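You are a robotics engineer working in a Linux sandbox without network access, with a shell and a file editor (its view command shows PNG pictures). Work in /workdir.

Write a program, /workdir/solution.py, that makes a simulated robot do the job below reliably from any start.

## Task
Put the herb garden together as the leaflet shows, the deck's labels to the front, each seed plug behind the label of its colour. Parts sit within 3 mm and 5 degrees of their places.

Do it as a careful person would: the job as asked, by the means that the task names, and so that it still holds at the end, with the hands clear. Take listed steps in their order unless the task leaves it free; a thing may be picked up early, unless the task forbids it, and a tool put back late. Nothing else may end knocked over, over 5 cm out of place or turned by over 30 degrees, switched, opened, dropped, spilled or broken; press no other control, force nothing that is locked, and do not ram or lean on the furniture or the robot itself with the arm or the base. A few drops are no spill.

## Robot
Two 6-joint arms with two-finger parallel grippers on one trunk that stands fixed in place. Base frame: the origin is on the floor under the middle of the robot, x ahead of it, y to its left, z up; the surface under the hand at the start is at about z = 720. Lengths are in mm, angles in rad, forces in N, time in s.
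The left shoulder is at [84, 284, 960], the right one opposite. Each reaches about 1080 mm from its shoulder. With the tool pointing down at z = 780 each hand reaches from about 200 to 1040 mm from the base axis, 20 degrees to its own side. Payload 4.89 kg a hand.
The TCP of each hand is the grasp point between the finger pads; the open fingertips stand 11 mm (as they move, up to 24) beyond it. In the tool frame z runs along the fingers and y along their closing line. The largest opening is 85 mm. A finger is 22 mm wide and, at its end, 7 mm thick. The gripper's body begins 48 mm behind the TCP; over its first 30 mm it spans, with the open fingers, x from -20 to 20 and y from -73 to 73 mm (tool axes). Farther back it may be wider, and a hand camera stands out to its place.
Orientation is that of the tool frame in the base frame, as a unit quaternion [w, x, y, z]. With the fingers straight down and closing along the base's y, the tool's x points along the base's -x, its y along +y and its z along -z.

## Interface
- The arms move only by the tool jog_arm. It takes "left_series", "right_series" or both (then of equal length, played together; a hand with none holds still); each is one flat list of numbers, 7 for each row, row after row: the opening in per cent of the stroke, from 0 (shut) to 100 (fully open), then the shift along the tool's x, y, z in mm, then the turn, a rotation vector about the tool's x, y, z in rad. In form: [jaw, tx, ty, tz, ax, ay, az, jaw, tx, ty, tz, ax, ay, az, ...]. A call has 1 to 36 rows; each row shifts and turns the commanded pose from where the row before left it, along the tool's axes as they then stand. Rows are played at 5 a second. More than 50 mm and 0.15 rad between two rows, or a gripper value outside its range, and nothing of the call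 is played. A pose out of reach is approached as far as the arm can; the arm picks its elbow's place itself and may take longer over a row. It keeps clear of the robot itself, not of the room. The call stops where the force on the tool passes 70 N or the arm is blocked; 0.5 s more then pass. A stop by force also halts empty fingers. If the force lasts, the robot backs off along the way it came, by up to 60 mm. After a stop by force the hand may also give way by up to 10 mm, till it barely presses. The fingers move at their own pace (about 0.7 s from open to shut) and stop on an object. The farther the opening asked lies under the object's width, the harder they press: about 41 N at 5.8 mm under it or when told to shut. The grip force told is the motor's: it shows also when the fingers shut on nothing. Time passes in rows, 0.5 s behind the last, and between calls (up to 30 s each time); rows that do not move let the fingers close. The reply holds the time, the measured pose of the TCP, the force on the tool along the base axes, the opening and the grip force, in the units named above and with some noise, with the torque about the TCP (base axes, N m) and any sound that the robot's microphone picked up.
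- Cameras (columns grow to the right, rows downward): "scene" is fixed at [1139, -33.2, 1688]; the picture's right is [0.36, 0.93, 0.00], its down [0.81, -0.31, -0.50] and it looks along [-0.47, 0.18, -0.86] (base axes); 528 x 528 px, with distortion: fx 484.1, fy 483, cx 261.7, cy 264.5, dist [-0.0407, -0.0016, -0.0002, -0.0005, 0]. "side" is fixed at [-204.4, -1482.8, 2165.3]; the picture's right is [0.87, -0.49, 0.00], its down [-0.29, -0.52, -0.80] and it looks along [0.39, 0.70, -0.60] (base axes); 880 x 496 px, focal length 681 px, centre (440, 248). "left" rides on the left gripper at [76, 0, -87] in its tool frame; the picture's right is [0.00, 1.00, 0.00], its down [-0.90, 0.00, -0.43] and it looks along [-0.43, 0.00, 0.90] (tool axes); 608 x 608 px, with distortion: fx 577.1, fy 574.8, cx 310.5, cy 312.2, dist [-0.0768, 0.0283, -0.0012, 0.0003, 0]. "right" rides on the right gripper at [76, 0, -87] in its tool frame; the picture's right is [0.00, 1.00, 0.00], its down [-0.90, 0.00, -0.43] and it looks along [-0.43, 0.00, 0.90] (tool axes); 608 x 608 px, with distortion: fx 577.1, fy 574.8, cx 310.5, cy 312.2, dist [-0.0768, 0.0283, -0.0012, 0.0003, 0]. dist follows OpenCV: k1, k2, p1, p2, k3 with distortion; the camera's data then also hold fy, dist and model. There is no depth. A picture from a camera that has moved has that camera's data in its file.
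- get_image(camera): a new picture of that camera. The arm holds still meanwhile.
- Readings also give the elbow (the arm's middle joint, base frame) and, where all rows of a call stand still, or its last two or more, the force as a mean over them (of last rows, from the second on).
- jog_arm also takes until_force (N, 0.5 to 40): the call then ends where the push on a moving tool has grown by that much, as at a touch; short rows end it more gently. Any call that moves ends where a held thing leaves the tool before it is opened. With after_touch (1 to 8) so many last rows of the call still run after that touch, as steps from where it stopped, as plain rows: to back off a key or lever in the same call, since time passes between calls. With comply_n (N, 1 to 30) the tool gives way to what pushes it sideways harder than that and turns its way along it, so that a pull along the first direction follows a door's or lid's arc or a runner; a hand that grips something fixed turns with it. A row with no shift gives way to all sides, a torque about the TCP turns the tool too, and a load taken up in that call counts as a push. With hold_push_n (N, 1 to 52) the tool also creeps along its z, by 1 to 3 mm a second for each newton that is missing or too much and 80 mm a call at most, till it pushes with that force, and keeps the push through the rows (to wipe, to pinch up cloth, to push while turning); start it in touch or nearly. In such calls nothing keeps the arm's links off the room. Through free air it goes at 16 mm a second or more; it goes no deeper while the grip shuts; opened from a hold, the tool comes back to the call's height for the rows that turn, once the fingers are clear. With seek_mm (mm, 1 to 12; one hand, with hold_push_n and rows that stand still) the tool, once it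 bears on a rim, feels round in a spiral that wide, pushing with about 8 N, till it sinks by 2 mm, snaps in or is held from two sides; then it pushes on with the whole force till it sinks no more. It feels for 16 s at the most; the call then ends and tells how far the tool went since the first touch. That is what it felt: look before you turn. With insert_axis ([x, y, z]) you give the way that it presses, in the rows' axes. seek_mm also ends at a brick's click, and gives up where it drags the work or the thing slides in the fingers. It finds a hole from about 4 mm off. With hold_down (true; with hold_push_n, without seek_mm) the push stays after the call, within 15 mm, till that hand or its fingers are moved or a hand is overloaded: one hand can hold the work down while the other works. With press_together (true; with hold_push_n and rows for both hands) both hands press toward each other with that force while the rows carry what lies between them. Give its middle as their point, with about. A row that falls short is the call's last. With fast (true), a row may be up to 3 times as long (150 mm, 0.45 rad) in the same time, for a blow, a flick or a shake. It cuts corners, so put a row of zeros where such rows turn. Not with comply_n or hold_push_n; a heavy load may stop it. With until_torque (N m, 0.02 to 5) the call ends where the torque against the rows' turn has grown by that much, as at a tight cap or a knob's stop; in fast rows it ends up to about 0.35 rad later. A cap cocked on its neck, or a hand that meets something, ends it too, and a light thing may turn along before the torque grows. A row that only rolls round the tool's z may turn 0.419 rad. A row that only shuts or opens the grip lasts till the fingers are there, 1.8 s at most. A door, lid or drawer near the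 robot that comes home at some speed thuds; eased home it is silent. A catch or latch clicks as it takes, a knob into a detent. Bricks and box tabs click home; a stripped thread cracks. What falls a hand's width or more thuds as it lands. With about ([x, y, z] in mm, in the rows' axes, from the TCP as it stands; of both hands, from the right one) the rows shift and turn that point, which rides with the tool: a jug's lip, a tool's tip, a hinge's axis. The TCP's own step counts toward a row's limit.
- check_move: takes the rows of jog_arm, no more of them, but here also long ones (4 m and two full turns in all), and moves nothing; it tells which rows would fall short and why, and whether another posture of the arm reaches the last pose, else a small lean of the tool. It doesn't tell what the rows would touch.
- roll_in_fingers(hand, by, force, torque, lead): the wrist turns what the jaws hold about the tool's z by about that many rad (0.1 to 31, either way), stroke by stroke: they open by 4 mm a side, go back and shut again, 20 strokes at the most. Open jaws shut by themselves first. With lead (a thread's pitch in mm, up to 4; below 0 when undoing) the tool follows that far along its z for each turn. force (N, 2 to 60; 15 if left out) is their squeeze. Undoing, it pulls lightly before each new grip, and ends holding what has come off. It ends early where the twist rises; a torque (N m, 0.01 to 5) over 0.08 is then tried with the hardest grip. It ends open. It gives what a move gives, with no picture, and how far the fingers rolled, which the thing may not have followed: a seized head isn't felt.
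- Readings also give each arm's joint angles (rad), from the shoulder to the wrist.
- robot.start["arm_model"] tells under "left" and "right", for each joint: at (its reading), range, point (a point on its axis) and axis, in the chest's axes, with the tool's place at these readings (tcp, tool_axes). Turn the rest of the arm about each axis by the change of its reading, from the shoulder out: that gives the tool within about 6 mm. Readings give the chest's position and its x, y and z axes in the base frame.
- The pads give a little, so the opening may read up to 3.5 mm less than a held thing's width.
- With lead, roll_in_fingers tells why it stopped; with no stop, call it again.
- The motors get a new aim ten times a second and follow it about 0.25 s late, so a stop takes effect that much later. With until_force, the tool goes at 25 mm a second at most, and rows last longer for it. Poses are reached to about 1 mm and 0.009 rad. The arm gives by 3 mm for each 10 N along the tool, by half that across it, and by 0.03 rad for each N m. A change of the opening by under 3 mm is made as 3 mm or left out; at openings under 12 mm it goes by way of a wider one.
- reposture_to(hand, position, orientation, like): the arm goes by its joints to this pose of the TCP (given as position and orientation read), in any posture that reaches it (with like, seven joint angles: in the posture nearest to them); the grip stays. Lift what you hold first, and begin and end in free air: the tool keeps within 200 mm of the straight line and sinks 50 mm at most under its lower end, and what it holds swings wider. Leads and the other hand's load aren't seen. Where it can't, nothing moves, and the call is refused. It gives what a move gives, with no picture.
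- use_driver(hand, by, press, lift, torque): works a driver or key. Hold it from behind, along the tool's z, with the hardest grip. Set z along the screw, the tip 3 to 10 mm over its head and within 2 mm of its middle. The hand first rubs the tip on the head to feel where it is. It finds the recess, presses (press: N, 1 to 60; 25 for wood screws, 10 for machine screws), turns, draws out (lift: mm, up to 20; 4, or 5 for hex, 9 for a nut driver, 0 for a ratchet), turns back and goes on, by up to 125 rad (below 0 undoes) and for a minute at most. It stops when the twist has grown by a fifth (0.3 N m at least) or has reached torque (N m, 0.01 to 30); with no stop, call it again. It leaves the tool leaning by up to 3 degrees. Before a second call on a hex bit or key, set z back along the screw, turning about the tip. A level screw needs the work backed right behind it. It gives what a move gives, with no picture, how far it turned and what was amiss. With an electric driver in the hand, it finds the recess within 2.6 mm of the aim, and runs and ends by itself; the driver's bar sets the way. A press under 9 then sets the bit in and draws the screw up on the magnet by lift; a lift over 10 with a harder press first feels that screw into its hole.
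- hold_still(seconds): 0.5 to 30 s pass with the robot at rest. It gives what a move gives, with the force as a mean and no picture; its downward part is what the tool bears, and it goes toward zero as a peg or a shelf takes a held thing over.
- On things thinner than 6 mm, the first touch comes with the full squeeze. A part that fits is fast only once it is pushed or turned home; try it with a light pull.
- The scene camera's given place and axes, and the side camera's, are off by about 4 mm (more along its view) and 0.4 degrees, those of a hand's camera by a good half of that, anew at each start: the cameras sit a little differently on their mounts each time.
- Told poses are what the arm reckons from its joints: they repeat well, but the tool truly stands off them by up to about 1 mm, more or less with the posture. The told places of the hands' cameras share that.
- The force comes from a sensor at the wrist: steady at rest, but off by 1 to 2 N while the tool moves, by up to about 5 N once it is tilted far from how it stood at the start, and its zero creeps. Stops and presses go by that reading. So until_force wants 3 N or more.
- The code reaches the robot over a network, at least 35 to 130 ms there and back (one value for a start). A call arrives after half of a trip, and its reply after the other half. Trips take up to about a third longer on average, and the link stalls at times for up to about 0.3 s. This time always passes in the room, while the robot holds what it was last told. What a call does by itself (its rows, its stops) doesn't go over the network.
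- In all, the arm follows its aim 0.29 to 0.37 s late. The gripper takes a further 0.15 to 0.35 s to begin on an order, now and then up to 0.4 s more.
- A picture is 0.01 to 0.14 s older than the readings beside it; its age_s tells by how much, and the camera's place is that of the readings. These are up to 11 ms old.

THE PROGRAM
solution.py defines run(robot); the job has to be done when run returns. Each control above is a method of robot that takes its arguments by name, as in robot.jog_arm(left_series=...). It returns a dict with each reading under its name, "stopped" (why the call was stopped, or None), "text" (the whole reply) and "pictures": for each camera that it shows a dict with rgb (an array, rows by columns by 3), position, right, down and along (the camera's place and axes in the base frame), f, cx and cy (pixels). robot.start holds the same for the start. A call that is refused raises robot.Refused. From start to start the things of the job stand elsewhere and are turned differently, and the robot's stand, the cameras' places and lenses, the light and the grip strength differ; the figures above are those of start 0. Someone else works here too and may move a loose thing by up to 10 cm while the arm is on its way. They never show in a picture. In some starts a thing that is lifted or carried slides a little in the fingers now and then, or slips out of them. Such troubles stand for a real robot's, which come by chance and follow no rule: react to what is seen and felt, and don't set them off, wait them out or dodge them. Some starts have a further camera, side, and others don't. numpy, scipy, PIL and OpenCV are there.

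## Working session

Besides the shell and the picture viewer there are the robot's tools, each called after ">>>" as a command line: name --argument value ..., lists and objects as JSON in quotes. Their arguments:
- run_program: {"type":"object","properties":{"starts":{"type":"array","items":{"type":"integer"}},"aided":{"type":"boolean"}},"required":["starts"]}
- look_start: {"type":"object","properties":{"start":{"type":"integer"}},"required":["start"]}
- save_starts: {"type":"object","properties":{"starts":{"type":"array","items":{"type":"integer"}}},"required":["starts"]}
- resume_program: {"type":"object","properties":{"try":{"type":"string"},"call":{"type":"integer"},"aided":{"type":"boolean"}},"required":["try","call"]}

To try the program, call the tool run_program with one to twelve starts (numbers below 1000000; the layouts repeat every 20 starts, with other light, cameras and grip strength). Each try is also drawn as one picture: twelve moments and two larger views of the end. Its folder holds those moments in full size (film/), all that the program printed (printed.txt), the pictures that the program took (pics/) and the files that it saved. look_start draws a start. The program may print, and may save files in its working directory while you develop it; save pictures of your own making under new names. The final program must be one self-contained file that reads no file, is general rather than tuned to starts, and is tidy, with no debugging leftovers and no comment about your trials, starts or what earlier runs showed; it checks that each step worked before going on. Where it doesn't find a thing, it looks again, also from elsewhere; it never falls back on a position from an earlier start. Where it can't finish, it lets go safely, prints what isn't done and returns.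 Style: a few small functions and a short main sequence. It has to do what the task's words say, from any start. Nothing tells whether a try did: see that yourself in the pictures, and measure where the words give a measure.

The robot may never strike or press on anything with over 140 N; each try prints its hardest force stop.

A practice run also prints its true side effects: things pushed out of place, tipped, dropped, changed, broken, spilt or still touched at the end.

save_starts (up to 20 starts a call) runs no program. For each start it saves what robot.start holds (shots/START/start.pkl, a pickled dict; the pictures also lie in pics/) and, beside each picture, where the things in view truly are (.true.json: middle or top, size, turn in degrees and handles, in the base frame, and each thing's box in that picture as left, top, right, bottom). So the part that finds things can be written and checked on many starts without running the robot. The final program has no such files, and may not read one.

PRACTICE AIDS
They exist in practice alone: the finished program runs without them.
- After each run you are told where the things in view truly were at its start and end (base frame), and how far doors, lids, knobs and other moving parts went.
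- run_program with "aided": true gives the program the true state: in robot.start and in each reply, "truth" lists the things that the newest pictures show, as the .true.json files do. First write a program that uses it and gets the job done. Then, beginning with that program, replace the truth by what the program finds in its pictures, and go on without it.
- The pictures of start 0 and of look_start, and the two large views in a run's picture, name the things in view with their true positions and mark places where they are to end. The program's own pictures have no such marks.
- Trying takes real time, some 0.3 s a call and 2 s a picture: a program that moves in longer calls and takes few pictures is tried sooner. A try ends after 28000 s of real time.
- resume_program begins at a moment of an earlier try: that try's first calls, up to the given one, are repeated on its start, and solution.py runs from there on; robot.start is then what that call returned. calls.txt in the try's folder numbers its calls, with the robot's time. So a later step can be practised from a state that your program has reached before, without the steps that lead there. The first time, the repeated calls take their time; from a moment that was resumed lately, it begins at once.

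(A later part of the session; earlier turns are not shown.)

```bash
cd /workdir && wc -l src/*.py && cat build.py && cat ed.py
```

```text
   63 src/a_geometry.py
   88 src/b_parts.py
  238 src/c_vision.py
  115 src/d_hand.py
  163 src/e_bench.py
  271 src/f_work.py
  938 total
"""build.py [tail.py]  -> solution.py ; 'final' strips log lines"""
import sys,glob,re
s=''.join(open(f).read() for f in sorted(glob.glob('src/*.py')))
if sys.argv[1:]==['final']:
    s=re.sub(r'(?m)^ *log\(.*\n','',s)
else:
    s+='\n'+open('devhooks.py').read()+''.join('\n'+open(f).read() for f in sys.argv[1:])
open('solution.py','w').write(s); compile(s,'solution.py','exec'); print(len(s.splitlines()),'lines')
def sub(f,a,b):
    import glob
    f=f if '.' in f else glob.glob(f'/workdir/src/{f}_*.py')[0]
    s=open(f).read(); assert a in s,(f,a); open(f,'w').write(s.replace(a,b))
```

```bash
cd /workdir && cat src/a_geometry.py src/b_parts.py
```

```text
"""Put the herb garden together: deck, pots, plugs, domes, posts, lamp.

Lengths are in mm, angles in degrees, and a pose is a 4 x 4 matrix in the base frame.
"""
from collections import namedtuple
from contextlib import suppress
from itertools import cycle, product

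import cv2
import numpy as np
from scipy import fft
from scipy.spatial.transform import Rotation

TABLE = 720.0


# ---------------------------------------------------------------- geometry

def shift(x=0.0, y=0.0, z=0.0):
    pose = np.eye(4)
    pose[:3, 3] = x, y, z
    return pose


def turn(x=0.0, y=0.0, z=0.0):
    """The pose that turns by this rotation vector."""
    pose = np.eye(4)
    pose[:3, :3] = cv2.Rodrigues(np.radians([x, y, z]))[0]
    return pose


def nudge(step):
    """The pose of three shifts and three turns."""
    return shift(*step[:3]) @ turn(*step[3:])


def apply(pose, points):
    return np.asarray(points) @ pose[:3, :3].T + pose[:3, 3]


def place_of(pose):
    return pose[:3, 3].copy()


def yaw_of(pose):
    return np.degrees(np.arctan2(pose[1, 0], pose[0, 0]))


def wrap(angle, period=360):
    return (angle + period / 2) % period - period / 2


def box(xs, ys, zs):
    return np.array(list(product(xs, ys, zs)), float)


def rings(*profile, x=0.0, y=0.0):
    """Points on circles, each given as (radius, height), round an upright axis."""
    angles = np.linspace(0, 2 * np.pi, 48, endpoint=False)
    return np.array([(x + r * np.cos(a), y + r * np.sin(a), z) for r, z in profile for a in angles])


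inverse, norm = np.linalg.inv, np.linalg.norm


# ---------------------------------------------------------------- the parts

# Colours are (log red/green, log green/blue): WOOD is the table's, HUES count from it.
WOOD = (0.13, 0.15)
HUES = {"green": (-0.66, 0.27), "purple": (0.19, -0.82), "yellow": (0.03, 0.87),
        "orange": (0.45, 0.45), "blue": (-0.5, -0.72)}
# Other looks, as weights of those two numbers and of the brightness.
LOOKS = {"dark": (0, 0, -1.7), "grey": (-3, -3, 0), "warm": (3, 3, 0), "clear": (-11, 0, 0), "shiny": (-2, -2, 2.5)}

# A shape is a list of convex pieces, each with its look and the pieces that it lies behind.
Piece = namedtuple("Piece", "look points behind", defaults=[()])

ROW = dict(zip(HUES, (-112, -56, 0, 56, 112)))
SOCKETS = (-162, 162)


class Kind:
    """A sort of part. Its origin is the middle of its underside.

    It looks the same again after a turn by period (0 if it is round), and is sought by its first marks pieces.
    The fingertips take it at the point grip, where it is so wide, and it sinks into its seat by depth.
    """

    def __init__(self, name, shape, period=0, marks=None, grip=(0, 0, 0), width=0, depth=0):
        self.name, self.shape, self.period, self.marks = name, shape, period, shape[:marks]
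        self.grip, self.width, self.depth = grip, width, depth
        self.points = np.vstack([piece.points for piece in shape])
        self.size = norm(self.points[:, :2], axis=1).max()
        self.height = self.points[:, 2].max()
        self.long = max(self.size, self.height) > 100


HOLES = [Piece("dark", rings((8.2, 70), x=x)) for x in SOCKETS]
GAUGE = [Piece("dark", box((104, 113.5), (-50,), (18, 52)))]
LABELS = [Piece(hue, box((x - 22.7, x + 22.7), (-41.8, -26.4), (5.5,))) for hue, x in ROW.items()]
TANK = Kind("tank", [*HOLES, Piece("grey", np.vstack([rings((7, 0), (10, 4), (10, 68.5), (9, 70), x=x, y=y)
                                                      for x in (-170, 170) for y in (-40, 40)]))], period=180)
DECK = Kind("deck", [*LABELS, Piece("grey", box((-144, 144), (-45.5, 45.5), (0, 5)), [6]),
                     Piece("grey", box((-139, 139), (37, 43), (5, 26)), [5]),
                     *(Piece("warm", rings((16, 5), x=x, y=-2), [6]) for x in ROW.values())],
            period=360, marks=5, grip=(0, 40, 12), width=6, depth=7)
LAMP = Kind("lamp", [Piece("grey", rings((7.15, 20.4))), Piece("warm", box((-180, 180), (-25, 25), (17, 18.5))),
                     Piece(None, box((-180, 180), (-25, 25), (0, 17)))],
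            period=180, grip=(0, 0, 3), width=50, depth=12.5)
STAND = Kind("stand", [Piece("warm", box((-60, 60), (-25, 25), (0, 32)))], period=180)
POT = Kind("pot", [Piece("dark", rings((17.5, 39.6), (17.5, 48.2), (17, 49.2)), [1, 2]),
                   Piece("dark", rings((20.2, 35.5), (20.2, 39.6)), [0, 2]),
                   Piece("dark", rings((12.3, 0), (16.5, 30), (16.5, 35.5)), [0, 1])],
           grip=(0, 0, 41), width=35, depth=34)
PLUGS = {hue: Kind(hue + " plug", [Piece(hue, rings((12.4, 35.4), (12.4, 43.6))),
                                   Piece("dark", rings((10.3, 0), (12.4, 20), (12.4, 35)), [0])],
                   marks=1, grip=(0, 0, 34), width=25, depth=32) for hue in HUES}
DOME = Kind("dome", [Piece("clear", rings((19, 0), (19.9, 25), (18.9, 30), (17.3, 33)))],
            grip=(0, 0, 14), width=42, depth=23)
POST = Kind("post", [Piece("shiny", rings((8, 168.7), (6.8, 170))),
                     Piece("shiny", rings((6.8, 0), (8, 1.3), (8, 168.7)), [0])],
            grip=(0, 0, 140), width=16, depth=31.5)

# The leaflet: each part with its seat on the tank, whose front faces along its -y.
LEAFLET = [(DECK, shift(z=63)),
           *((POT, shift(x, -2, 33)) for x in ROW.values()),
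           *((PLUGS[hue], shift(x, -2, 51)) for hue, x in ROW.items()),
           *((DOME, shift(x, -2, 71.5)) for x in ROW.values()),
           *((POST, shift(x, 0, 38.5)) for x in SOCKETS),
           (LAMP, shift(z=196))]
FITTED_LABELS = [Piece(look, points + (0, 0, 63)) for look, points, _ in LABELS]
POST_TOPS = [Piece("shiny", POST.shape[0].points + (x, 0, 38.5)) for x in SOCKETS]


def tip(width):
    """How far the fingertips stand beyond the TCP at this opening."""
    return np.sqrt(57.15 ** 2 - (width / 2 - 6) ** 2) - 32.7


def finger_boxes(width, margin=0.0):
    """Pad, finger and knuckle of both sides, in the tool frame."""
    half, end = width / 2, tip(width)
    return [box((-x - margin, x + margin), (side * (half + inner - margin), side * (half + outer + margin)),
                (end - low + margin, end - high))
            for side in (-1, 1)
            for x, inner, outer, low, high in ((11, 0, 7, 0, 38), (11, 5, 14.5, 6, 45), (15, 5, 34, 42, 60))]


# Palm, body, camera and wrist, in the tool frame.
HAND_BOXES = [box((-20, 20), (-68, 68), (-80, -40)), box((-55, 40), (-40, 40), (-190, -78)),
              box((40, 100), (-22, 22), (-135, -85)), box((-60, 60), (-60, 60), (-300, -150))]
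```

```bash
cd /workdir && cat src/c_vision.py src/d_hand.py
```

```text
# ---------------------------------------------------------------- pictures

def hull_of(pixels):
    """Indices of the corners of the convex hull, clockwise as the picture is seen."""
    return cv2.convexHull(np.float32(pixels), returnPoints=False).ravel()


def sample(image, pixels):
    pixels = np.float32(pixels)
    return cv2.remap(image, np.atleast_2d(pixels[..., 0]), np.atleast_2d(pixels[..., 1]),
                     cv2.INTER_LINEAR).reshape(pixels.shape[:-1])


class View:
    """A picture of a hand camera, with the pose of that camera."""

    def __init__(self, picture):
        self.lens = [picture[key] for key in ("f", "cx", "cy")] + [picture.get("fy", picture["f"])]
        self.distortion = picture.get("dist", np.zeros(5))
        axes = np.array([picture[key] for key in ("right", "down", "along")]).T
        self.told = shift(*picture["position"])
        self.told[:3, :3] = Rotation.from_matrix(axes).as_matrix()
        self.pose = self.told
        self.rgb = cv2.GaussianBlur(np.float32(picture["rgb"]), (0, 0), 0.8)
        self.clear = np.ones(self.rgb.shape[:2], np.float32)
        self.channels = {}

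    def flat(self, points):
        """Where points lie in the plane one unit before the lens."""
        local = apply(inverse(self.pose), points)
        return local[..., :2] / np.maximum(local[..., 2:], 5)

    def project(self, points):
        x, y = np.moveaxis(self.flat(points), -1, 0)
        fx, cx, cy, fy = self.lens
        k1, k2, p1, p2, k3 = self.distortion
        r = np.minimum(x * x + y * y, 1)
        gain = 1 + r * (k1 + r * (k2 + r * k3)) + np.clip(2 * p1 * y + 2 * p2 * x, -0.1, 0.1)
        return np.stack([(x * gain + p2 * r) * fx + cx - 0.5, (y * gain + p1 * r) * fy + cy - 0.5], -1)

    def channel(self, name):
        """How far each pixel has this look: about 1 higher on the thing than on the table."""
        if name not in self.channels:
            red, green, blue = np.moveaxis(np.log(self.rgb + 8), -1, 0)
            a, b = red - green - WOOD[0], green - blue - WOOD[1]
            if name in HUES:
                hue = (a + 1j * b) / complex(*HUES[name])
                image = np.clip(hue.real, 0, 1.2) * np.clip(2.5 - 6 * abs(np.angle(hue)), 0, 1)
            else:
                ka, kb, klight = LOOKS[name]
                image = ka * a + kb * b + klight * np.log(self.rgb.mean(-1) / self.rgb.mean() + 0.4)
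            self.channels[name] = np.float32(image)
        return self.channels[name]

    def outline(self, points, gap=3):
        """Points along the outline of a convex piece, and the outward normals in the picture."""
        corners = points[hull_of(self.flat(points) * 1000)]
        corners = np.vstack([corners, corners[:1]])
        way = np.r_[0, np.cumsum(norm(np.diff(corners, axis=0), axis=1))]
        pixel = norm(corners - place_of(self.pose), axis=1).min() / self.lens[0]
        count = int(np.clip(way[-1] / pixel / gap, 16, 240))
        at = (np.arange(count) + 0.5) * way[-1] / count
        here, behind, ahead = (np.stack([np.interp(at + d, way, c) for c in corners.T], 1) for d in (0, -0.2, 0.2))
        normals = (self.project(ahead) - self.project(behind)) @ [[0, -1], [1, 0]]
        return here, normals / (norm(normals, axis=1, keepdims=True) + 1e-9)

    def silhouette(self, pieces, grow=0):
        """The pixels that these convex pieces cover."""
        mask = np.zeros(self.clear.shape, np.uint8)
        for points in pieces:
            polygon = np.int32(np.clip(self.project(self.outline(points, 8)[0]), -9000, 9000).round())
            cv2.fillPoly(mask, [polygon], 1)
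        disc = cv2.getStructuringElement(cv2.MORPH_ELLIPSE, (2 * abs(grow) + 1,) * 2)
        return np.float32(cv2.dilate(mask, disc) if grow > 0 else cv2.erode(mask, disc))

    def hide(self, pieces, grow=5):
        self.clear = self.clear * (1 - self.silhouette(pieces, grow))


Edges = namedtuple("Edges", "points pixels normals strength piece")


def find_edges(view, shape, pose, reach):
    """Follow the outlines of a shape and take the best edge within reach of each point."""
    placed = [apply(pose, piece.points) for piece in shape]
    offsets = np.arange(-reach - 3, reach + 4)
    found = []
    for index, piece in enumerate(shape):
        if piece.look is None:
            continue
        points, normals = view.outline(placed[index])
        pixels = view.project(points)
        lines = pixels[:, None] + offsets[:, None] * normals[:, None]
        clear = sample(view.clear, lines) > 0.99
        keep = clear[:, reach:reach + 7].all(1)
        for other in piece.behind if keep.any() else ():
            probes = lines[:, [reach + 5] if shape[other].look == piece.look else [reach, reach + 5]]
            keep &= sample(view.silhouette([placed[other]]), probes).max(1) < 0.5
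        along = normals[:, None] @ [[0, 1], [-1, 0]]
        profile = sum(sample(view.channel(piece.look), lines + d * along) for d in (-1, 0, 1)) / 3
        step = (profile[:, :-4] + profile[:, 1:-3] - profile[:, 3:-1] - profile[:, 4:]) / 1.5
        step = abs(step) if piece.look == "shiny" else step
        before, here, after = step[:, :-2], step[:, 1:-1], step[:, 2:]
        peaks = (here >= before) & (here > after) & clear[:, :-6] & clear[:, 6:]
        merit = peaks * np.clip(here, 0, 0.6) * (1 - 0.5 * abs(offsets[3:-3]) / reach)
        best = np.arange(len(points)), merit.argmax(1)
        bend = np.maximum(2 * here[best] - before[best] - after[best], 1e-6)
        offset = offsets[3:-3][best[1]] + np.clip((after[best] - before[best]) / bend / 2, -0.5, 0.5)
        columns = (apply(inverse(pose), points), pixels + offset[:, None] * normals, normals,
                   np.clip((here * peaks)[best] / 0.15 - 1, 0, 1), np.full(len(points), index))
        found.append([column[keep] for column in columns])
    return Edges(*map(np.concatenate, zip(*found)))


def misfit(view, edges, pose):
    """By how many pixels the outline of a shape at this pose misses each edge."""
    return ((view.project(apply(pose, edges.points)) - edges.pixels) * edges.normals).sum(1)


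def solve(errors, weights, spread, scale, start):
    """Robust least squares over the unknowns whose spread is not zero."""
    spread, unknown = np.array(spread, float), np.array(start, float)
    free = np.flatnonzero(spread)
    for _ in range(4):
        error = errors(unknown)
        slope = np.array([errors(unknown + 0.01 * unit) - error for unit in np.eye(len(spread))[free]]) / 0.01
        weighted = slope * weights / (1 + (error / scale) ** 2) ** 2 / 4
        prior = spread[free] ** -2.0
        unknown[free] -= np.linalg.solve(weighted @ slope.T + np.diag(prior), weighted @ error + prior * unknown[free])
    return unknown


Fit = namedtuple("Fit", "pose score count")
ON_TABLE = (30, 30, 0, 0, 0, 20)


def fit(views, shape, pose, spread=ON_TABLE, reach=12, frame=None):
    """Move a shape until its outlines lie on the pictures' edges.

    spread tells how far it may shift along and turn about the axes of frame.
    The score is the share of the visible outline that an edge bears out.
    """
    frame = shift(*place_of(pose)) if frame is None else frame
    local = inverse(frame) @ pose
    step = np.zeros(6)

    def errors(step):
        moved = frame @ nudge(step) @ local
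        return np.concatenate([misfit(view, edge, moved) for view, edge in zip(views, edges)])

    for span in (reach, reach, max(reach // 2, 3), 3):
        edges = [find_edges(view, shape, frame @ nudge(step) @ local, span) for view in views]
        strength = np.concatenate([edge.strength for edge in edges] + [[]])
        if strength.sum() < 8:
            return Fit(pose, 0.0, len(strength))
        step = solve(errors, strength, spread, 0.6 * span, step)
    piece = np.concatenate([edge.piece for edge in edges])
    score = np.average(strength * (abs(errors(step)) < 2), weights=1 / (np.bincount(piece)[piece] + 20))
    return Fit(frame @ nudge(step) @ local, score, len(strength))


def slopes(views, look, grid):
    """The edges of a look on a level grid, as complex numbers of size 1 at most, and where it is seen."""
    total, weight = np.zeros(grid.shape[:2], complex), np.zeros(grid.shape[:2])
    for view in views:
        pixels = view.project(grid)
        seen = cv2.erode(np.uint8(sample(view.clear, pixels) > 0.99), np.ones((5, 5)))
        image = cv2.blur(sample(cv2.blur(view.channel(look), (3, 3)), pixels), (3, 3))
        slope = (cv2.Sobel(image, -1, 0, 1) + 1j * cv2.Sobel(image, -1, 1, 0)) / 2
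        total += seen * slope / np.maximum(abs(slope), 0.45)
        weight += seen
    return np.complex64(total / np.maximum(weight, 1)), np.float32(weight > 0)


def level_grid(area, cell, height):
    (x0, x1), (y0, y1) = area
    x, y = np.meshgrid(np.arange(x0, x1, cell), np.arange(y0, y1, cell), indexing="ij")
    return np.stack([x, y, np.full(x.shape, height)], -1)


def footprint(points, gap):
    """Points round a convex piece as seen from above, as complex numbers."""
    corners = points[hull_of(points[:, :2]), :2] @ [1, 1j]
    corners = np.r_[corners, corners[0]]
    way = np.r_[0, np.cumsum(abs(np.diff(corners)))]
    return np.interp(np.linspace(0, way[-1], int(way[-1] / gap) + 4, endpoint=False), way, corners)


def guesses(views, shape, rest, yaws, area, count):
    """Likely poses of a shape in an area, found by sliding its outline from above over the pictures."""
    pieces = [(piece.look, apply(rest, piece.points)) for piece in shape if piece.look]
    cell = max(2.5, *(norm(points[:, :2], axis=1).max() / 40 for _, points in pieces))
    grid = level_grid(area, cell, 0)
    size = [fft.next_fast_len(length + 42) for length in grid.shape[:2]]
    layers = []
    for look, points in pieces:
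        maps = slopes(views, look, grid + (0, 0, (points[:, 2].max() + points[:, 2].mean()) / 2))
        layers.append((footprint(points, cell / 2), *(fft.fft2(layer, size) for layer in maps)))
    best, best_yaw = -1.0, 0.0
    for yaw in yaws:
        sums, length = 0, 0
        for ring, slope, seen in layers:
            ring = ring * np.exp(1j * np.radians(yaw)) / cell
            inward = np.zeros(size, np.complex64)
            np.add.at(inward, tuple(np.int32(np.round([ring.real, ring.imag]))), 1j * (np.roll(ring, -1) - np.roll(ring, 1)))
            along = fft.fft2(abs(inward)).conj()
            sums = sums + np.array([slope * fft.fft2(inward).conj(), slope * along, seen * along])
            length += abs(inward).sum()
        match, one_sided, shown = fft.ifft2(sums)[:, :grid.shape[0], :grid.shape[1]]
        merit = (match.real - 0.7 * abs(one_sided)) / (shown.real + 0.6 * length)
        best, best_yaw = np.maximum(best, merit), np.where(merit > best, yaw, best_yaw)
    peaks = np.argwhere((best == cv2.dilate(best, np.ones((11, 11)))) & (best > 0.06))
    return [shift(*grid[i, j]) @ turn(z=best_yaw[i, j]) @ rest
            for i, j in sorted(peaks, key=lambda peak: -best[tuple(peak)])[:count]]


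def detect(views, kind, area, count=1, rest=shift(z=TABLE)):
    """The poses of up to so many things of a kind that rest in an area, best first."""
    period = kind.period if rest[2, 2] > 0.9 else 360
    yaws = np.arange(0, period or 1, min(800 / kind.size, 20))
    fits = [fit(views, kind.shape, guess, (30, 30, 0, 0, 0, 20 * bool(period)))
            for guess in guesses(views, kind.marks, rest, yaws, area, 2 * count + 3)]
    log("detect", kind.name, np.array(sorted(f.score for f in fits))[::-1][:count + 2])
    poses = []
    for pose, score, points in sorted(fits, key=lambda found: -found.score):
        if score > 0.5 and points > 15 + 1.1 * kind.size and all(norm(place_of(pose - other)) > 20 for other in poses):
            poses.append(pose)
    return poses[:count]


def border(views, area, height, axis):
    """Where the wood of the table first gives way to something grey, going along an axis."""
    slope, seen = slopes(views, "grey", level_grid(area, 3, height))
    share = (slope.real, slope.imag)[axis].sum(1 - axis) / (seen.sum(1 - axis) + 20)
    steps = np.flatnonzero((share[:-1] > 0.25) & (share[:-1] > share[1:]))
    return area[axis][0] + 3 * steps[0] if len(steps) else area[axis][1]


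# ---------------------------------------------------------------- the hands

def pointing(yaw=0.0, pitch=0.0, roll=0.0):
    """The tool pointing down with its camera toward the robot, then swung left, ahead and about the upright."""
    return turn(z=yaw) @ turn(y=-pitch) @ turn(x=roll) @ turn(y=180)


def raised(pose, height):
    return shift(z=height) @ pose


class Trouble(Exception):
    """A step did not go as it should."""


class Hand:
    """One arm with its gripper and camera."""

    def __init__(self, robot, side):
        self.robot, self.side = robot, side
        self.sign = 1 if side == "left" else -1
        self.shoulder = np.array([60, 420 * self.sign, 960])
        self.rest = shift(300, 450 * self.sign, 1150) @ pointing()
        self.mount = np.eye(4)
        self.load, self.hold, self.source = None, None, None
        self.read(robot.start)
        self.jaw = self.width

    def read(self, reply):
        w, x, y, z = reply[self.side + "_orientation"]
        self.pose = shift(*reply[self.side + "_position"])
        self.pose[:3, :3] = Rotation.from_quat([x, y, z, w]).as_matrix()
        self.width = reply[self.side + "_width"]
        self.force = np.array(reply[self.side + "_wrist_force"])
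        self.torque = np.array(reply[self.side + "_torque"])
        if self.load:
            self.load.pose = self.pose @ self.hold

    def bearing(self, pose):
        """Where the wrist is, the direction of the arm's plane, and the distance along that plane."""
        wrist = apply(pose, (0, 0, -242))
        x, y, _ = wrist - self.shoulder
        ahead = np.sqrt(max(x * x + y * y - 134 ** 2, 1))
        return wrist, np.arctan2(y, x) + np.arctan2(134 * self.sign, ahead), ahead

    def angles(self, pose):
        """Yaw, pitch and roll of a tool pose, the yaw counted so that the wrist never winds up."""
        yaw, pitch, roll = Rotation.from_matrix((pose @ turn(y=180))[:3, :3]).as_euler("ZYX", degrees=True)
        middle = np.degrees(self.bearing(pose)[1])
        return np.array([middle + wrap(yaw - middle), -pitch, roll])

    def slack(self, pose, wall):
        """By how many mm the arm stays within its reach, off the wall on the left and off the resting arm."""
        wrist, bearing, _ = self.bearing(pose)
        outward = self.sign * np.array([-np.sin(bearing), np.cos(bearing), 0])
        ahead = np.cross(pose[:3, 2], self.sign * outward)
        joint = wrist - 100 * ahead / norm(ahead) + 134 * outward
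        span = norm(joint - self.shoulder)
        winding = abs(self.angles(pose)[0] - np.degrees(bearing))
        apart = norm(wrist[:2] - self.rest[:2, 3] * (1, -1))
        return min(805 - span, span - 190, wall + 45 - (joint + 48 * outward)[1], 2 * (170 - winding), apart - 240)

    def way(self, start, goal, step):
        """Poses from start to goal, close enough together for one row each."""
        a, b = (np.r_[place_of(pose), self.angles(pose)] for pose in (start, goal))
        count = int(max(norm(b[:3] - a[:3]) / step, abs(b[3:] - a[3:]).sum() / 8)) + 1
        return [shift(*at[:3]) @ pointing(*at[3:]) for at in np.linspace(a, b, count + 1)[1:]]

    def move(self, *goals, step=45, still=2, **options):
        """Go through these poses from where the tool is. Tells why it stopped short, if it did."""
        poses = [self.pose]
        for goal in goals:
            poses += self.way(poses[-1], goal, step)
        poses += poses[-1:] * still
        steps = [inverse(a) @ b for a, b in zip(poses, poses[1:])]
        rows = np.array([[min(self.jaw / 0.85, 100), *place_of(s), *cv2.Rodrigues(s[:3, :3])[0].ravel()]
                         for s in steps]).round(5)
        for first in range(0, len(rows), 36):
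            reply = self.robot.jog_arm(**{self.side + "_series": rows[first:first + 36].ravel().tolist()}, **options)
            self.read(reply)
            if reply["stopped"]:
                return reply["stopped"]
        return None

    def go(self, *goals, **options):
        """The same where nothing should be in the way."""
        stopped = self.move(*goals, **options)
        if stopped or norm(place_of(self.pose - goals[-1])) > 8:
            raise Trouble(f"the {self.side} hand did not get to its goal ({stopped or 'out of reach'})")

    def sink(self, goal, heights):
        """Come down toward a pose in stages, each of which corrects the one before."""
        for height in heights:
            self.go(raised(goal, height), until_force=8)

    def holds(self):
        return bool(self.load) and abs(self.width - self.load.kind.width) < 3

    def release(self):
        """Open the fingers a little and draw the hand up."""
        self.load = None
        self.set_jaw(min(self.width + 9, 85))
        self.move(raised(self.pose, 80), step=30)

    def set_jaw(self, width):
        self.jaw = width
        self.move(still=3)

    def look(self):
        view = View(self.robot.get_image(camera=self.side)["pictures"][self.side])
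        view.pose = view.told @ self.mount
        view.hide([apply(self.pose, points) for points in finger_boxes(self.width, 1.5)], 4)
        return view
```

```bash
cd /workdir && cat src/e_bench.py
```

```text
# ---------------------------------------------------------------- the table and what is on it

class Thing:
    """A part and where it is. Once it is fitted, home is its pose on the tank."""

    def __init__(self, kind, pose, home=None):
        self.kind, self.pose, self.home = kind, pose, home

    def pieces(self):
        return [apply(self.pose, piece.points) for piece in self.kind.shape]

    def surface(self):
        """Points on the walls of upright prisms round its pieces."""
        return np.vstack([np.c_[ring.real, ring.imag, np.full(len(ring), z)]
                          for points in self.pieces() for ring in [footprint(points, 5)]
                          for z in np.arange(points[:, 2].max(), points[:, 2].min() - 1, -12)])


def gap(pose, boxes, points):
    """The least distance from boxes, given in the frame of a pose, to points."""
    local = apply(inverse(pose), points[norm(points[:, :2] - pose[:2, 3], axis=1) < 300])
    return min(norm(np.maximum(np.maximum(corners.min(0) - local, local - corners.max(0)), 0), axis=1).min(initial=99)
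               for corners in boxes)


def camera_over(point, distance, yaw=0.0, pitch=0.0):
    """The tool pose that has this point in the middle of the picture."""
    return shift(*point) @ pointing(yaw, pitch) @ shift(0.43 * distance - 76, 0, 87 - 0.9 * distance)


class Bench:
    """Both hands and all that is known of the table."""

    def __init__(self, robot):
        self.hands = self.left, self.right = Hand(robot, "left"), Hand(robot, "right")
        self.tank = Thing(TANK, np.eye(4), home=np.eye(4))
        self.things = [self.tank]
        self.ready = False
        self.asides = cycle([(0, 0, 0), (30, -40, 0), (-40, -20, -20), (50, 10, -40), (0, -70, 20)])
        self.back, self.wall = 1100, 900

    def loose(self, kind):
        return [thing for thing in self.things if thing.kind is kind and thing.home is None]

    def set_tank(self, pose):
        for thing in self.things:
            if thing.home is not None:
                thing.pose = pose @ thing.home

    def obstacles(self, *but):
        leaflets = box([self.back + 30], np.arange(-700, 800, 10), np.arange(TABLE + 50, TABLE + 290, 20))
        return np.vstack([leaflets] + [thing.surface() for thing in self.things if thing not in but])

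    def travel(self, hand, goal, exact=True):
        """Go to a pose, over whatever stands on the way, with the other arm drawn back."""
        for other in self.hands:
            if other is not hand and goal is not hand.rest and norm(place_of(other.pose - other.rest)) > 30:
                self.travel(other, other.rest)
        boxes = finger_boxes(hand.width) + finger_boxes(max(hand.jaw, hand.width)) + HAND_BOXES
        boxes += [apply(hand.hold, hand.load.kind.points)] if hand.load else []
        points = self.obstacles(hand.load)
        while not exact and gap(goal, boxes, points) < 20:
            goal = raised(goal, 10)
        for level in np.arange(min(hand.pose[2, 3], goal[2, 3]), TABLE + 520, 20):
            ends = [raised(pose, max(level - pose[2, 3], 0)) for pose in (hand.pose, goal)]
            if all(gap(pose, boxes, points) > 25 for pose in hand.way(*ends, 20)):
                break
        hand.go(*ends, goal)

    def look_from(self, hand, pose):
        """Take a picture from a pose, or from as far above it as there is room."""
        self.travel(hand, pose, exact=False)
        return hand.look()

    def overview(self):
        """Pictures of the whole table, by hand, from other places each time."""
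        views, aside = {}, shift(*next(self.asides))
        for hand, outer, roll, inner in ((self.right, -330, 0, -20), (self.left, 340, 14, 150)):
            hand.jaw = 85
            stations = ((450, outer, -25, roll), (560, outer, -5, roll), (560, inner, -5, 0), (450, inner, -25, 0))
            cameras = [aside @ shift(x, y, 1275) @ pointing(0, pitch, lean) for x, y, pitch, lean in stations]
            views[hand] = [self.look_from(hand, camera @ shift(-76, 0, 87)) for camera in cameras]
        return views

    def area(self):
        return (200, self.back + 20), (-700, self.wall)

    def find_all(self, views, kind, count):
        """Note the things of a kind that stand on the table, and blank them out of the pictures."""
        found = [Thing(kind, pose) for pose in detect(views, kind, self.area(), count)] if count else []
        for view, thing in product(views, found):
            view.hide(thing.pieces(), 3)
        self.things += found
        return found

    def calibrate(self, hand, views):
        """Find how the camera truly sits on a hand, from the tank's post holes seen from many sides."""
        hole = min((apply(self.tank.pose, (x, 0, 70)) for x in SOCKETS), key=lambda point: point[1])
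        views = views + [self.look_from(hand, camera_over(hole, distance, yaw))
                         for yaw, distance in ((-60, 280), (-60, 160), (0, 160), (60, 160), (60, 280))]
        edges = [find_edges(view, HOLES, fit([view], HOLES, self.tank.pose, (10, 10, 3, 0, 0, 2), 24).pose, 3)
                 for view in views]
        strength = np.concatenate([edge.strength for edge in edges])

        def errors(unknown):
            for view in views:
                view.pose = view.told @ nudge(unknown[:6])
            return np.concatenate([misfit(view, edge, self.tank.pose @ nudge(unknown[6:]))
                                   for view, edge in zip(views, edges)])

        unknown = np.zeros(12)
        for scale in (20, 3, 1):
            unknown = solve(errors, strength, (3, 3, 3, 0.5, 0.5, 0.5, 9, 9, 0, 0, 0, 5), scale, unknown)
        share = np.mean(strength * (abs(errors(unknown)) < 2))
        log("calibrate", hand.side, unknown, share)
        hand.mount = nudge(unknown[:6])
        self.tank.pose = self.tank.pose @ nudge(unknown[6:])
        return share > 0.6

    def find_front(self):
        """The tank's front is the side with the gauge."""
        pose = self.tank.pose @ turn(z=180 * (yaw_of(self.tank.pose) > 0))
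        views = [self.look_from(self.right, camera_over(apply(pose, (109, -50, 35)), 280, 0, pitch)) for pitch in (0, 20)]
        score = max(fit([view], GAUGE, pose, (2, 2, 0, 0, 0, 0), 6).score for view in views)
        log("front", score)
        self.set_tank(pose @ turn(z=180 * (score < 0.4)))

    def find_tank(self, by_hand):
        """Find the tank. The first time, also true up both cameras on it and find its front."""
        views = by_hand[self.left] + by_hand[self.right]
        poses = detect(views, TANK, self.area())
        if not poses:
            raise Trouble("the tank is not to be seen")
        if self.ready:
            return self.set_tank(poses[0] @ turn(z=180 * (poses[0][:3, 0] @ self.tank.pose[:3, 0] < 0)))
        self.set_tank(poses[0])
        x, y, _ = place_of(self.tank.pose)
        self.back = border(views, ((x + 100, 1100), (y - 300, y + 300)), TABLE, 0)
        if not all(self.calibrate(hand, by_hand[hand]) for hand in self.hands):
            raise Trouble("the tank did not stay where it was seen")
        self.find_front()
        self.ready = True

    def survey(self, kinds):
        """Look the table over and find the tank and one loose thing for each of these kinds."""
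        by_hand = self.overview()
        self.find_tank(by_hand)
        views = by_hand[self.left] + by_hand[self.right]
        self.things = [thing for thing in self.things if thing.home is not None]
        for view, thing in product(views, self.things):
            view.hide(thing.pieces(), 3)
        for kind in (DECK, LAMP):
            self.find_all(views, kind, kinds.count(kind))
        self.wall = border(views, ((330, self.tank.pose[0, 3] + 50), (450, 900)), TABLE + 37, 1)
        for stand in self.find_all(views, STAND, 1):
            posts = [fit(views, POST.shape, stand.pose @ shift(x, 0, 4.5), (3, 3, 0, 0, 0, 0), 6) for x in (-30, 30)]
            log("posts", [(round(post.score, 2), post.count) for post in posts])
            self.things += [Thing(POST, post.pose) for post in sorted(posts, key=lambda post: -post.score)[:kinds.count(POST)]]
        for kind in (POT, *PLUGS.values(), DOME):
            self.find_all(views, kind, kinds.count(kind))
        log("borders", self.back, self.wall)
```

```bash
cd /workdir && cat src/f_work.py
```

```text
# ---------------------------------------------------------------- picking

Plan = namedtuple("Plan", "merit pose")


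def best_pose(bench, hand, options, opening, points):
    """Of tool poses, each with its cost, the one that leaves hand and arm the most room on the way down."""
    boxes = finger_boxes(opening) + HAND_BOXES
    best = Plan(-np.inf, None)
    for cost, pose in sorted(options, key=lambda option: option[0]):
        if -cost < best.merit:
            break
        room = min(hand.slack(raised(pose, up), bench.wall) for up in (0, 90))
        room = min(room, *(gap(raised(pose, up), boxes, points) for up in (0, 45, 90))) if room > 0 else 0
        if room > 1:
            best = max(best, Plan(-cost - max(12 - room, 0) ** 2 / 8, pose), key=lambda plan: plan.merit)
    return best


def grasp_at(point, width, yaw, pitch):
    """The tool pose that has the fingertips, so far apart, on both sides of a point."""
    return shift(*point) @ pointing(yaw, pitch) @ shift(-pitch / 7, 0, -tip(width))


def plan_grasp(bench, hand, thing, seat, slide=np.eye(4)):
    """The best way to take a thing, if possible one in which the hand also reaches its seat."""
    kind, pose = thing.kind, slide @ thing.pose
    yaws = wrap(yaw_of(pose) + np.array([0, 180])) if kind.period else np.arange(-150, 151, 15)
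    options = []
    for pitch in (0, 15, -15, 30, -30):
        there = grasp_at(apply(bench.tank.pose @ seat, kind.grip), kind.width, -50 * hand.sign, pitch)
        cost = abs(pitch) / 4 + 7 * (hand.slack(raised(there, 90), bench.wall) < 15)
        options += [(cost + abs(yaw + 5 * hand.sign) / 60, grasp_at(apply(pose, kind.grip), kind.width, yaw, pitch))
                    for yaw in yaws]
    return best_pose(bench, hand, options, kind.width + 14, bench.obstacles(thing))


def choose(bench, kind, seat):
    """The hand and the thing of a kind that go best together."""
    def merit(pair):
        hand, thing = pair
        across = max(-hand.sign * (thing.pose[1, 3] + bench.tank.pose[1, 3]), 0)
        return max(plan_grasp(bench, hand, thing, seat).merit, -99) - across / 200 - norm(place_of(hand.pose - thing.pose)) / 500

    if not bench.loose(kind):
        raise Trouble(f"no {kind.name} is to be seen")
    return max(product(bench.hands, bench.loose(kind)), key=merit)


def see(bench, view, thing):
    """Correct the place of a loose thing by a close picture."""
    kind = thing.kind
    found = fit([view], kind.marks, thing.pose, (30, 30, 0, 0, 0, 20 * bool(kind.period)), 16)
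    log("see", kind.name, place_of(found.pose - thing.pose), found.score, off_truth(kind, found.pose))
    if found.score < 0.45:
        bench.things.remove(thing)
        raise Trouble(f"the {kind.name} is no longer where it was")
    thing.pose = found.pose


def make_room(bench, hand, thing, seat):
    """Slide the deck or the lamp, with the fingertips on it, to where the hand can take it."""
    kind, others = thing.kind, bench.obstacles(thing)
    for length, angle in product((20, 35, 50, 70), (180, 225, 135, 270, 90, 315, 45, 0)):
        slide = length * turn(z=angle)[:3, 0]
        free = all(gap(shift(*slide * share) @ thing.pose, [kind.points], others) > 8 for share in (0.5, 1))
        if free and plan_grasp(bench, hand, thing, seat, shift(*slide)).merit > -3:
            break
    else:
        return
    spots = [(0, 0, 20)] if kind is LAMP else [(0, -33, 5), (0, 21, 5)]
    options = [(abs(pitch) / 4 + abs(yaw) / 60, grasp_at(apply(thing.pose, spot), 85, yaw, pitch))
               for spot, pitch, yaw in product(spots, (0, 15, -15), wrap(yaw_of(thing.pose) + np.array([90, -90])))]
    touch = best_pose(bench, hand, options, 85, others).pose
    log("make room", kind.name, slide, touch)
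    if touch is None:
        return
    hand.jaw = 85
    see(bench, bench.look_from(hand, touch @ shift(z=-250)), thing)
    hand.go(raised(touch, 35))
    hand.sink(touch, [6])
    see(bench, hand.look(), thing)
    hand.move(raised(touch, -4), step=2, until_force=4)
    hand.move(still=3, hold_push_n=10)
    hand.move(shift(*slide) @ hand.pose, step=5, still=0, hold_push_n=10)
    hand.go(raised(hand.pose, 50))
    thing.pose = shift(*slide) @ thing.pose


def check_hold(hand):
    """See that the part is still in the fingers and how it sits there now. Gives the picture of what lies behind."""
    kind = hand.load.kind
    if not hand.holds():
        raise Trouble(f"the {kind.name} has slipped out of the hand")
    view = hand.look()
    spread = np.r_[0.3, 1, 5, np.array([0.3, 3, 0.3]) * kind.long]
    fits = [fit([view], kind.marks, raised(hand.load.pose, -drop), spread, 16, hand.pose @ shift(z=15))
            for drop in (0, 7, 14, 21)]
    seen = max(fits, key=lambda found: found.score + 0.15 * (found is fits[0]))
    log("hold", inverse(hand.pose) @ seen.pose @ inverse(hand.hold), seen.score, hand.width, off_truth(kind, seen.pose))
    if seen.score > 0.7:
        hand.load.pose, hand.hold = seen.pose, inverse(hand.pose) @ seen.pose
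    view.hide(hand.load.pieces(), 8)
    return view


def pick(bench, kind, seat):
    """Take up a thing of a kind. Tells the hand that holds it."""
    hand, thing = choose(bench, kind, seat)
    if kind in (DECK, LAMP) and plan_grasp(bench, hand, thing, seat).merit < -5:
        make_room(bench, hand, thing, seat)
    merit, grasp = plan_grasp(bench, hand, thing, seat)
    if grasp is None:
        raise Trouble(f"there is no room to take the {kind.name}")
    log("PICK", kind.name, hand.side, place_of(thing.pose), merit, hand.angles(grasp))
    hand.jaw, local = kind.width + 14, inverse(thing.pose) @ grasp
    see(bench, bench.look_from(hand, grasp @ shift(z=-90 - kind.size * bool(kind.period))), thing)
    grasp, hand.source = thing.pose @ local, thing.pose
    hand.go(raised(grasp, 40))
    hand.sink(grasp, (15, 0))
    see(bench, hand.look(), thing)
    hand.set_jaw(max(kind.width - 10, 0))
    hand.load, hand.hold = thing, inverse(shift(*place_of(hand.pose - grasp)) @ grasp) @ hand.source
    if not hand.holds():
        raise Trouble(f"the fingers have missed the {kind.name}")
    hand.go(raised(hand.pose, 60), step=20)
    check_hold(hand)
    return hand


def set_down(bench, hand, pose):
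    """Lower the part in the hand to a pose, or where it is if the way is barred, and let go once it bears."""
    goal = pose @ inverse(hand.hold)
    with suppress(Trouble):
        bench.travel(hand, raised(goal, 45))
        hand.sink(goal, [35])
    hand.move(raised(hand.pose, goal[2, 3] - hand.pose[2, 3] - 5), step=3, until_force=5)
    hand.release()


def pass_over(bench, hand):
    """Set the part down where both hands reach it."""
    points = bench.obstacles(hand.load)[:, :2]
    spot = max(product(range(360, 620, 20), range(-160, 161, 20)),
               key=lambda spot: min(norm(points - spot, axis=1).min(), hand.load.kind.size + 60) - abs(spot[1]) / 20)
    set_down(bench, hand, shift(*spot, TABLE) @ turn(z=yaw_of(hand.load.pose)))


# ---------------------------------------------------------------- fitting

def plan_seat(bench, hand, seat):
    """The best tool pose for the part in its seat, of all that the part's shape allows."""
    kind = hand.load.kind
    poses = [bench.tank.pose @ seat @ turn(z=spin) @ inverse(hand.hold) for spin in range(0, 360, kind.period or 10)]
    options = [(abs(hand.angles(pose)[0] + 5 * hand.sign) / 30, pose) for pose in poses]
    under = [thing for thing in bench.things if thing.home is not None and norm((thing.home - seat)[:2, 3]) < 1]
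    return best_pose(bench, hand, options, kind.width + 9, bench.obstacles(hand.load, *under)).pose


def measure_tank(bench, views, marks, seat):
    found = fit(views, marks, bench.tank.pose, (5, 5, 0, 0, 0, 1), 24, bench.tank.pose @ seat)
    log("aim", inverse(bench.tank.pose) @ found.pose, found.score, found.count, off_truth(TANK, found.pose))
    if found.score > 0.5:
        bench.set_tank(found.pose)
    return found.score > 0.5


def aim(bench, hand, seat):
    """Measure the tank anew, by the marks next to a seat and with the hand that brings the part."""
    kind = hand.load.kind
    marks = {DECK: HOLES, POST: HOLES, LAMP: POST_TOPS}.get(kind, FITTED_LABELS)
    stations = [(-125, -75, 100), (125, -75, 100)] if kind.period else [(30 * (kind is POST), 0, kind.depth + 35)]
    views = []
    for station in stations:
        bench.travel(hand, bench.tank.pose @ shift(*station) @ seat @ inverse(hand.hold), exact=False)
        views.append(check_hold(hand))
    if not measure_tank(bench, views, marks, seat):
        raise Trouble("the tank is no longer where it was")


def lead_deck(bench, hand):
    """Dip a back corner of the deck into the tank, bring it into the tank's corner, and level the deck."""
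    def pose(aside, back, height, roll, pitch):
        corner = shift(144 + aside, 45.5 + back, height) @ turn(x=-roll, y=pitch)
        return bench.tank.pose @ corner @ shift(-144, -45.5) @ inverse(hand.hold)

    hand.go(pose(-3, -3, 100, 7, 2))
    hand.sink(pose(-3, -3, 66, 7, 2), (18, 9))
    for step in ((-3, -3, 66, 7, 2), (0.3, 1, 66, 7, 2), (0.3, 1, 65.5, 7, 0), (0.3, 1.5, 64.5, 0, 0)):
        hand.go(pose(*step), step=1.5, until_force=15)
        log("lead", step, inverse(pose(*step)) @ hand.pose, hand.force, hand.torque)


def insert(bench, hand, seat):
    """Lower the part until it bears on its seat, feeling round where it catches on the rim."""
    kind, goal = hand.load.kind, bench.tank.pose @ seat @ inverse(hand.hold)
    if kind is DECK:
        lead_deck(bench, hand)
    else:
        hand.go(raised(goal, kind.depth + 20))
        hand.sink(goal, (kind.depth + 10, kind.depth + 4))
    bears = hand.move(raised(goal, -7), step=2.5, until_force=5)
    log("insert", bool(bears), place_of(hand.pose - goal), hand.width)
    if hand.pose[2, 3] > goal[2, 3] + 2.2 and kind is not DECK and hand.holds():
        stopped = hand.move(still=3, hold_push_n=8, seek_mm=3, insert_axis=(-hand.pose[2, :3]).tolist())
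        log("SEEK", place_of(hand.pose - goal), bool(stopped))
    if not bears or hand.pose[2, 3] > goal[2, 3] + 2.2 or not hand.holds():
        raise Trouble(f"the {kind.name} has not found its seat")


def place(bench, hand, seat):
    """Fit the part in the hand, let go, and see that it sits."""
    thing, kind, tool = hand.load, hand.load.kind, plan_seat(bench, hand, seat)
    if tool is None:
        raise Trouble(f"there is no room to fit the {kind.name}")
    seat = inverse(bench.tank.pose) @ tool @ hand.hold
    aim(bench, hand, seat)
    insert(bench, hand, seat)
    hand.release()
    view = bench.look_from(hand, camera_over(place_of(thing.pose), 400)) if kind.period else hand.look()
    measure_tank(bench, [view], HOLES if kind is DECK else FITTED_LABELS, seat)
    thing.pose = bench.tank.pose @ seat
    found = fit([view], kind.marks, thing.pose, (2, 2, 0, 0, 0, 0), 8)
    log("after", place_of(found.pose - thing.pose), found.score, off_truth(kind, thing.pose))
    if found.score < 0.2 or norm(place_of(found.pose - thing.pose)) > 3.5:
        log("AFTERBAD")
    thing.home = seat
    log(snap(kind.name))


def assemble(bench, kind, seat):
    """Bring one part from the table to its seat."""
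    hand = pick(bench, kind, seat)
    if plan_seat(bench, hand, seat) is None:
        pass_over(bench, hand)
        hand = pick(bench, kind, seat)
    place(bench, hand, seat)


def let_go(bench):
    """Put what a hand still holds back where it came from, and forget the place of what it has lost."""
    for hand in bench.hands:
        if hand.holds():
            set_down(bench, hand, hand.source)
        elif hand.load or hand.pose[2, 3] < TABLE + 300:
            bench.things = [thing for thing in bench.things if thing is not hand.load]
            hand.release()


def run(robot):
    bench, todo, failures = Bench(robot), list(LEAFLET), 0
    log(resume(bench, todo))
    while todo and failures < 3:
        kinds = [kind for kind, _ in todo]
        try:
            if failures > 1 or not bench.ready or len(bench.loose(kinds[0])) < kinds.count(kinds[0]):
                bench.survey(kinds)
                log(snap("survey"))
            assemble(bench, *todo[0])
            todo, failures = todo[1:], 0
        except (Trouble, robot.Refused) as trouble:
            log("TROUBLE", trouble)
            print(f"Trouble: {trouble}")
            failures += 1
            let_go(bench)
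    for hand in bench.hands:
        with suppress(Trouble):
            bench.travel(hand, hand.rest)
    print("Not fitted: " + ", ".join(kind.name for kind, _ in todo) if todo else "The herb garden is put together.")
```

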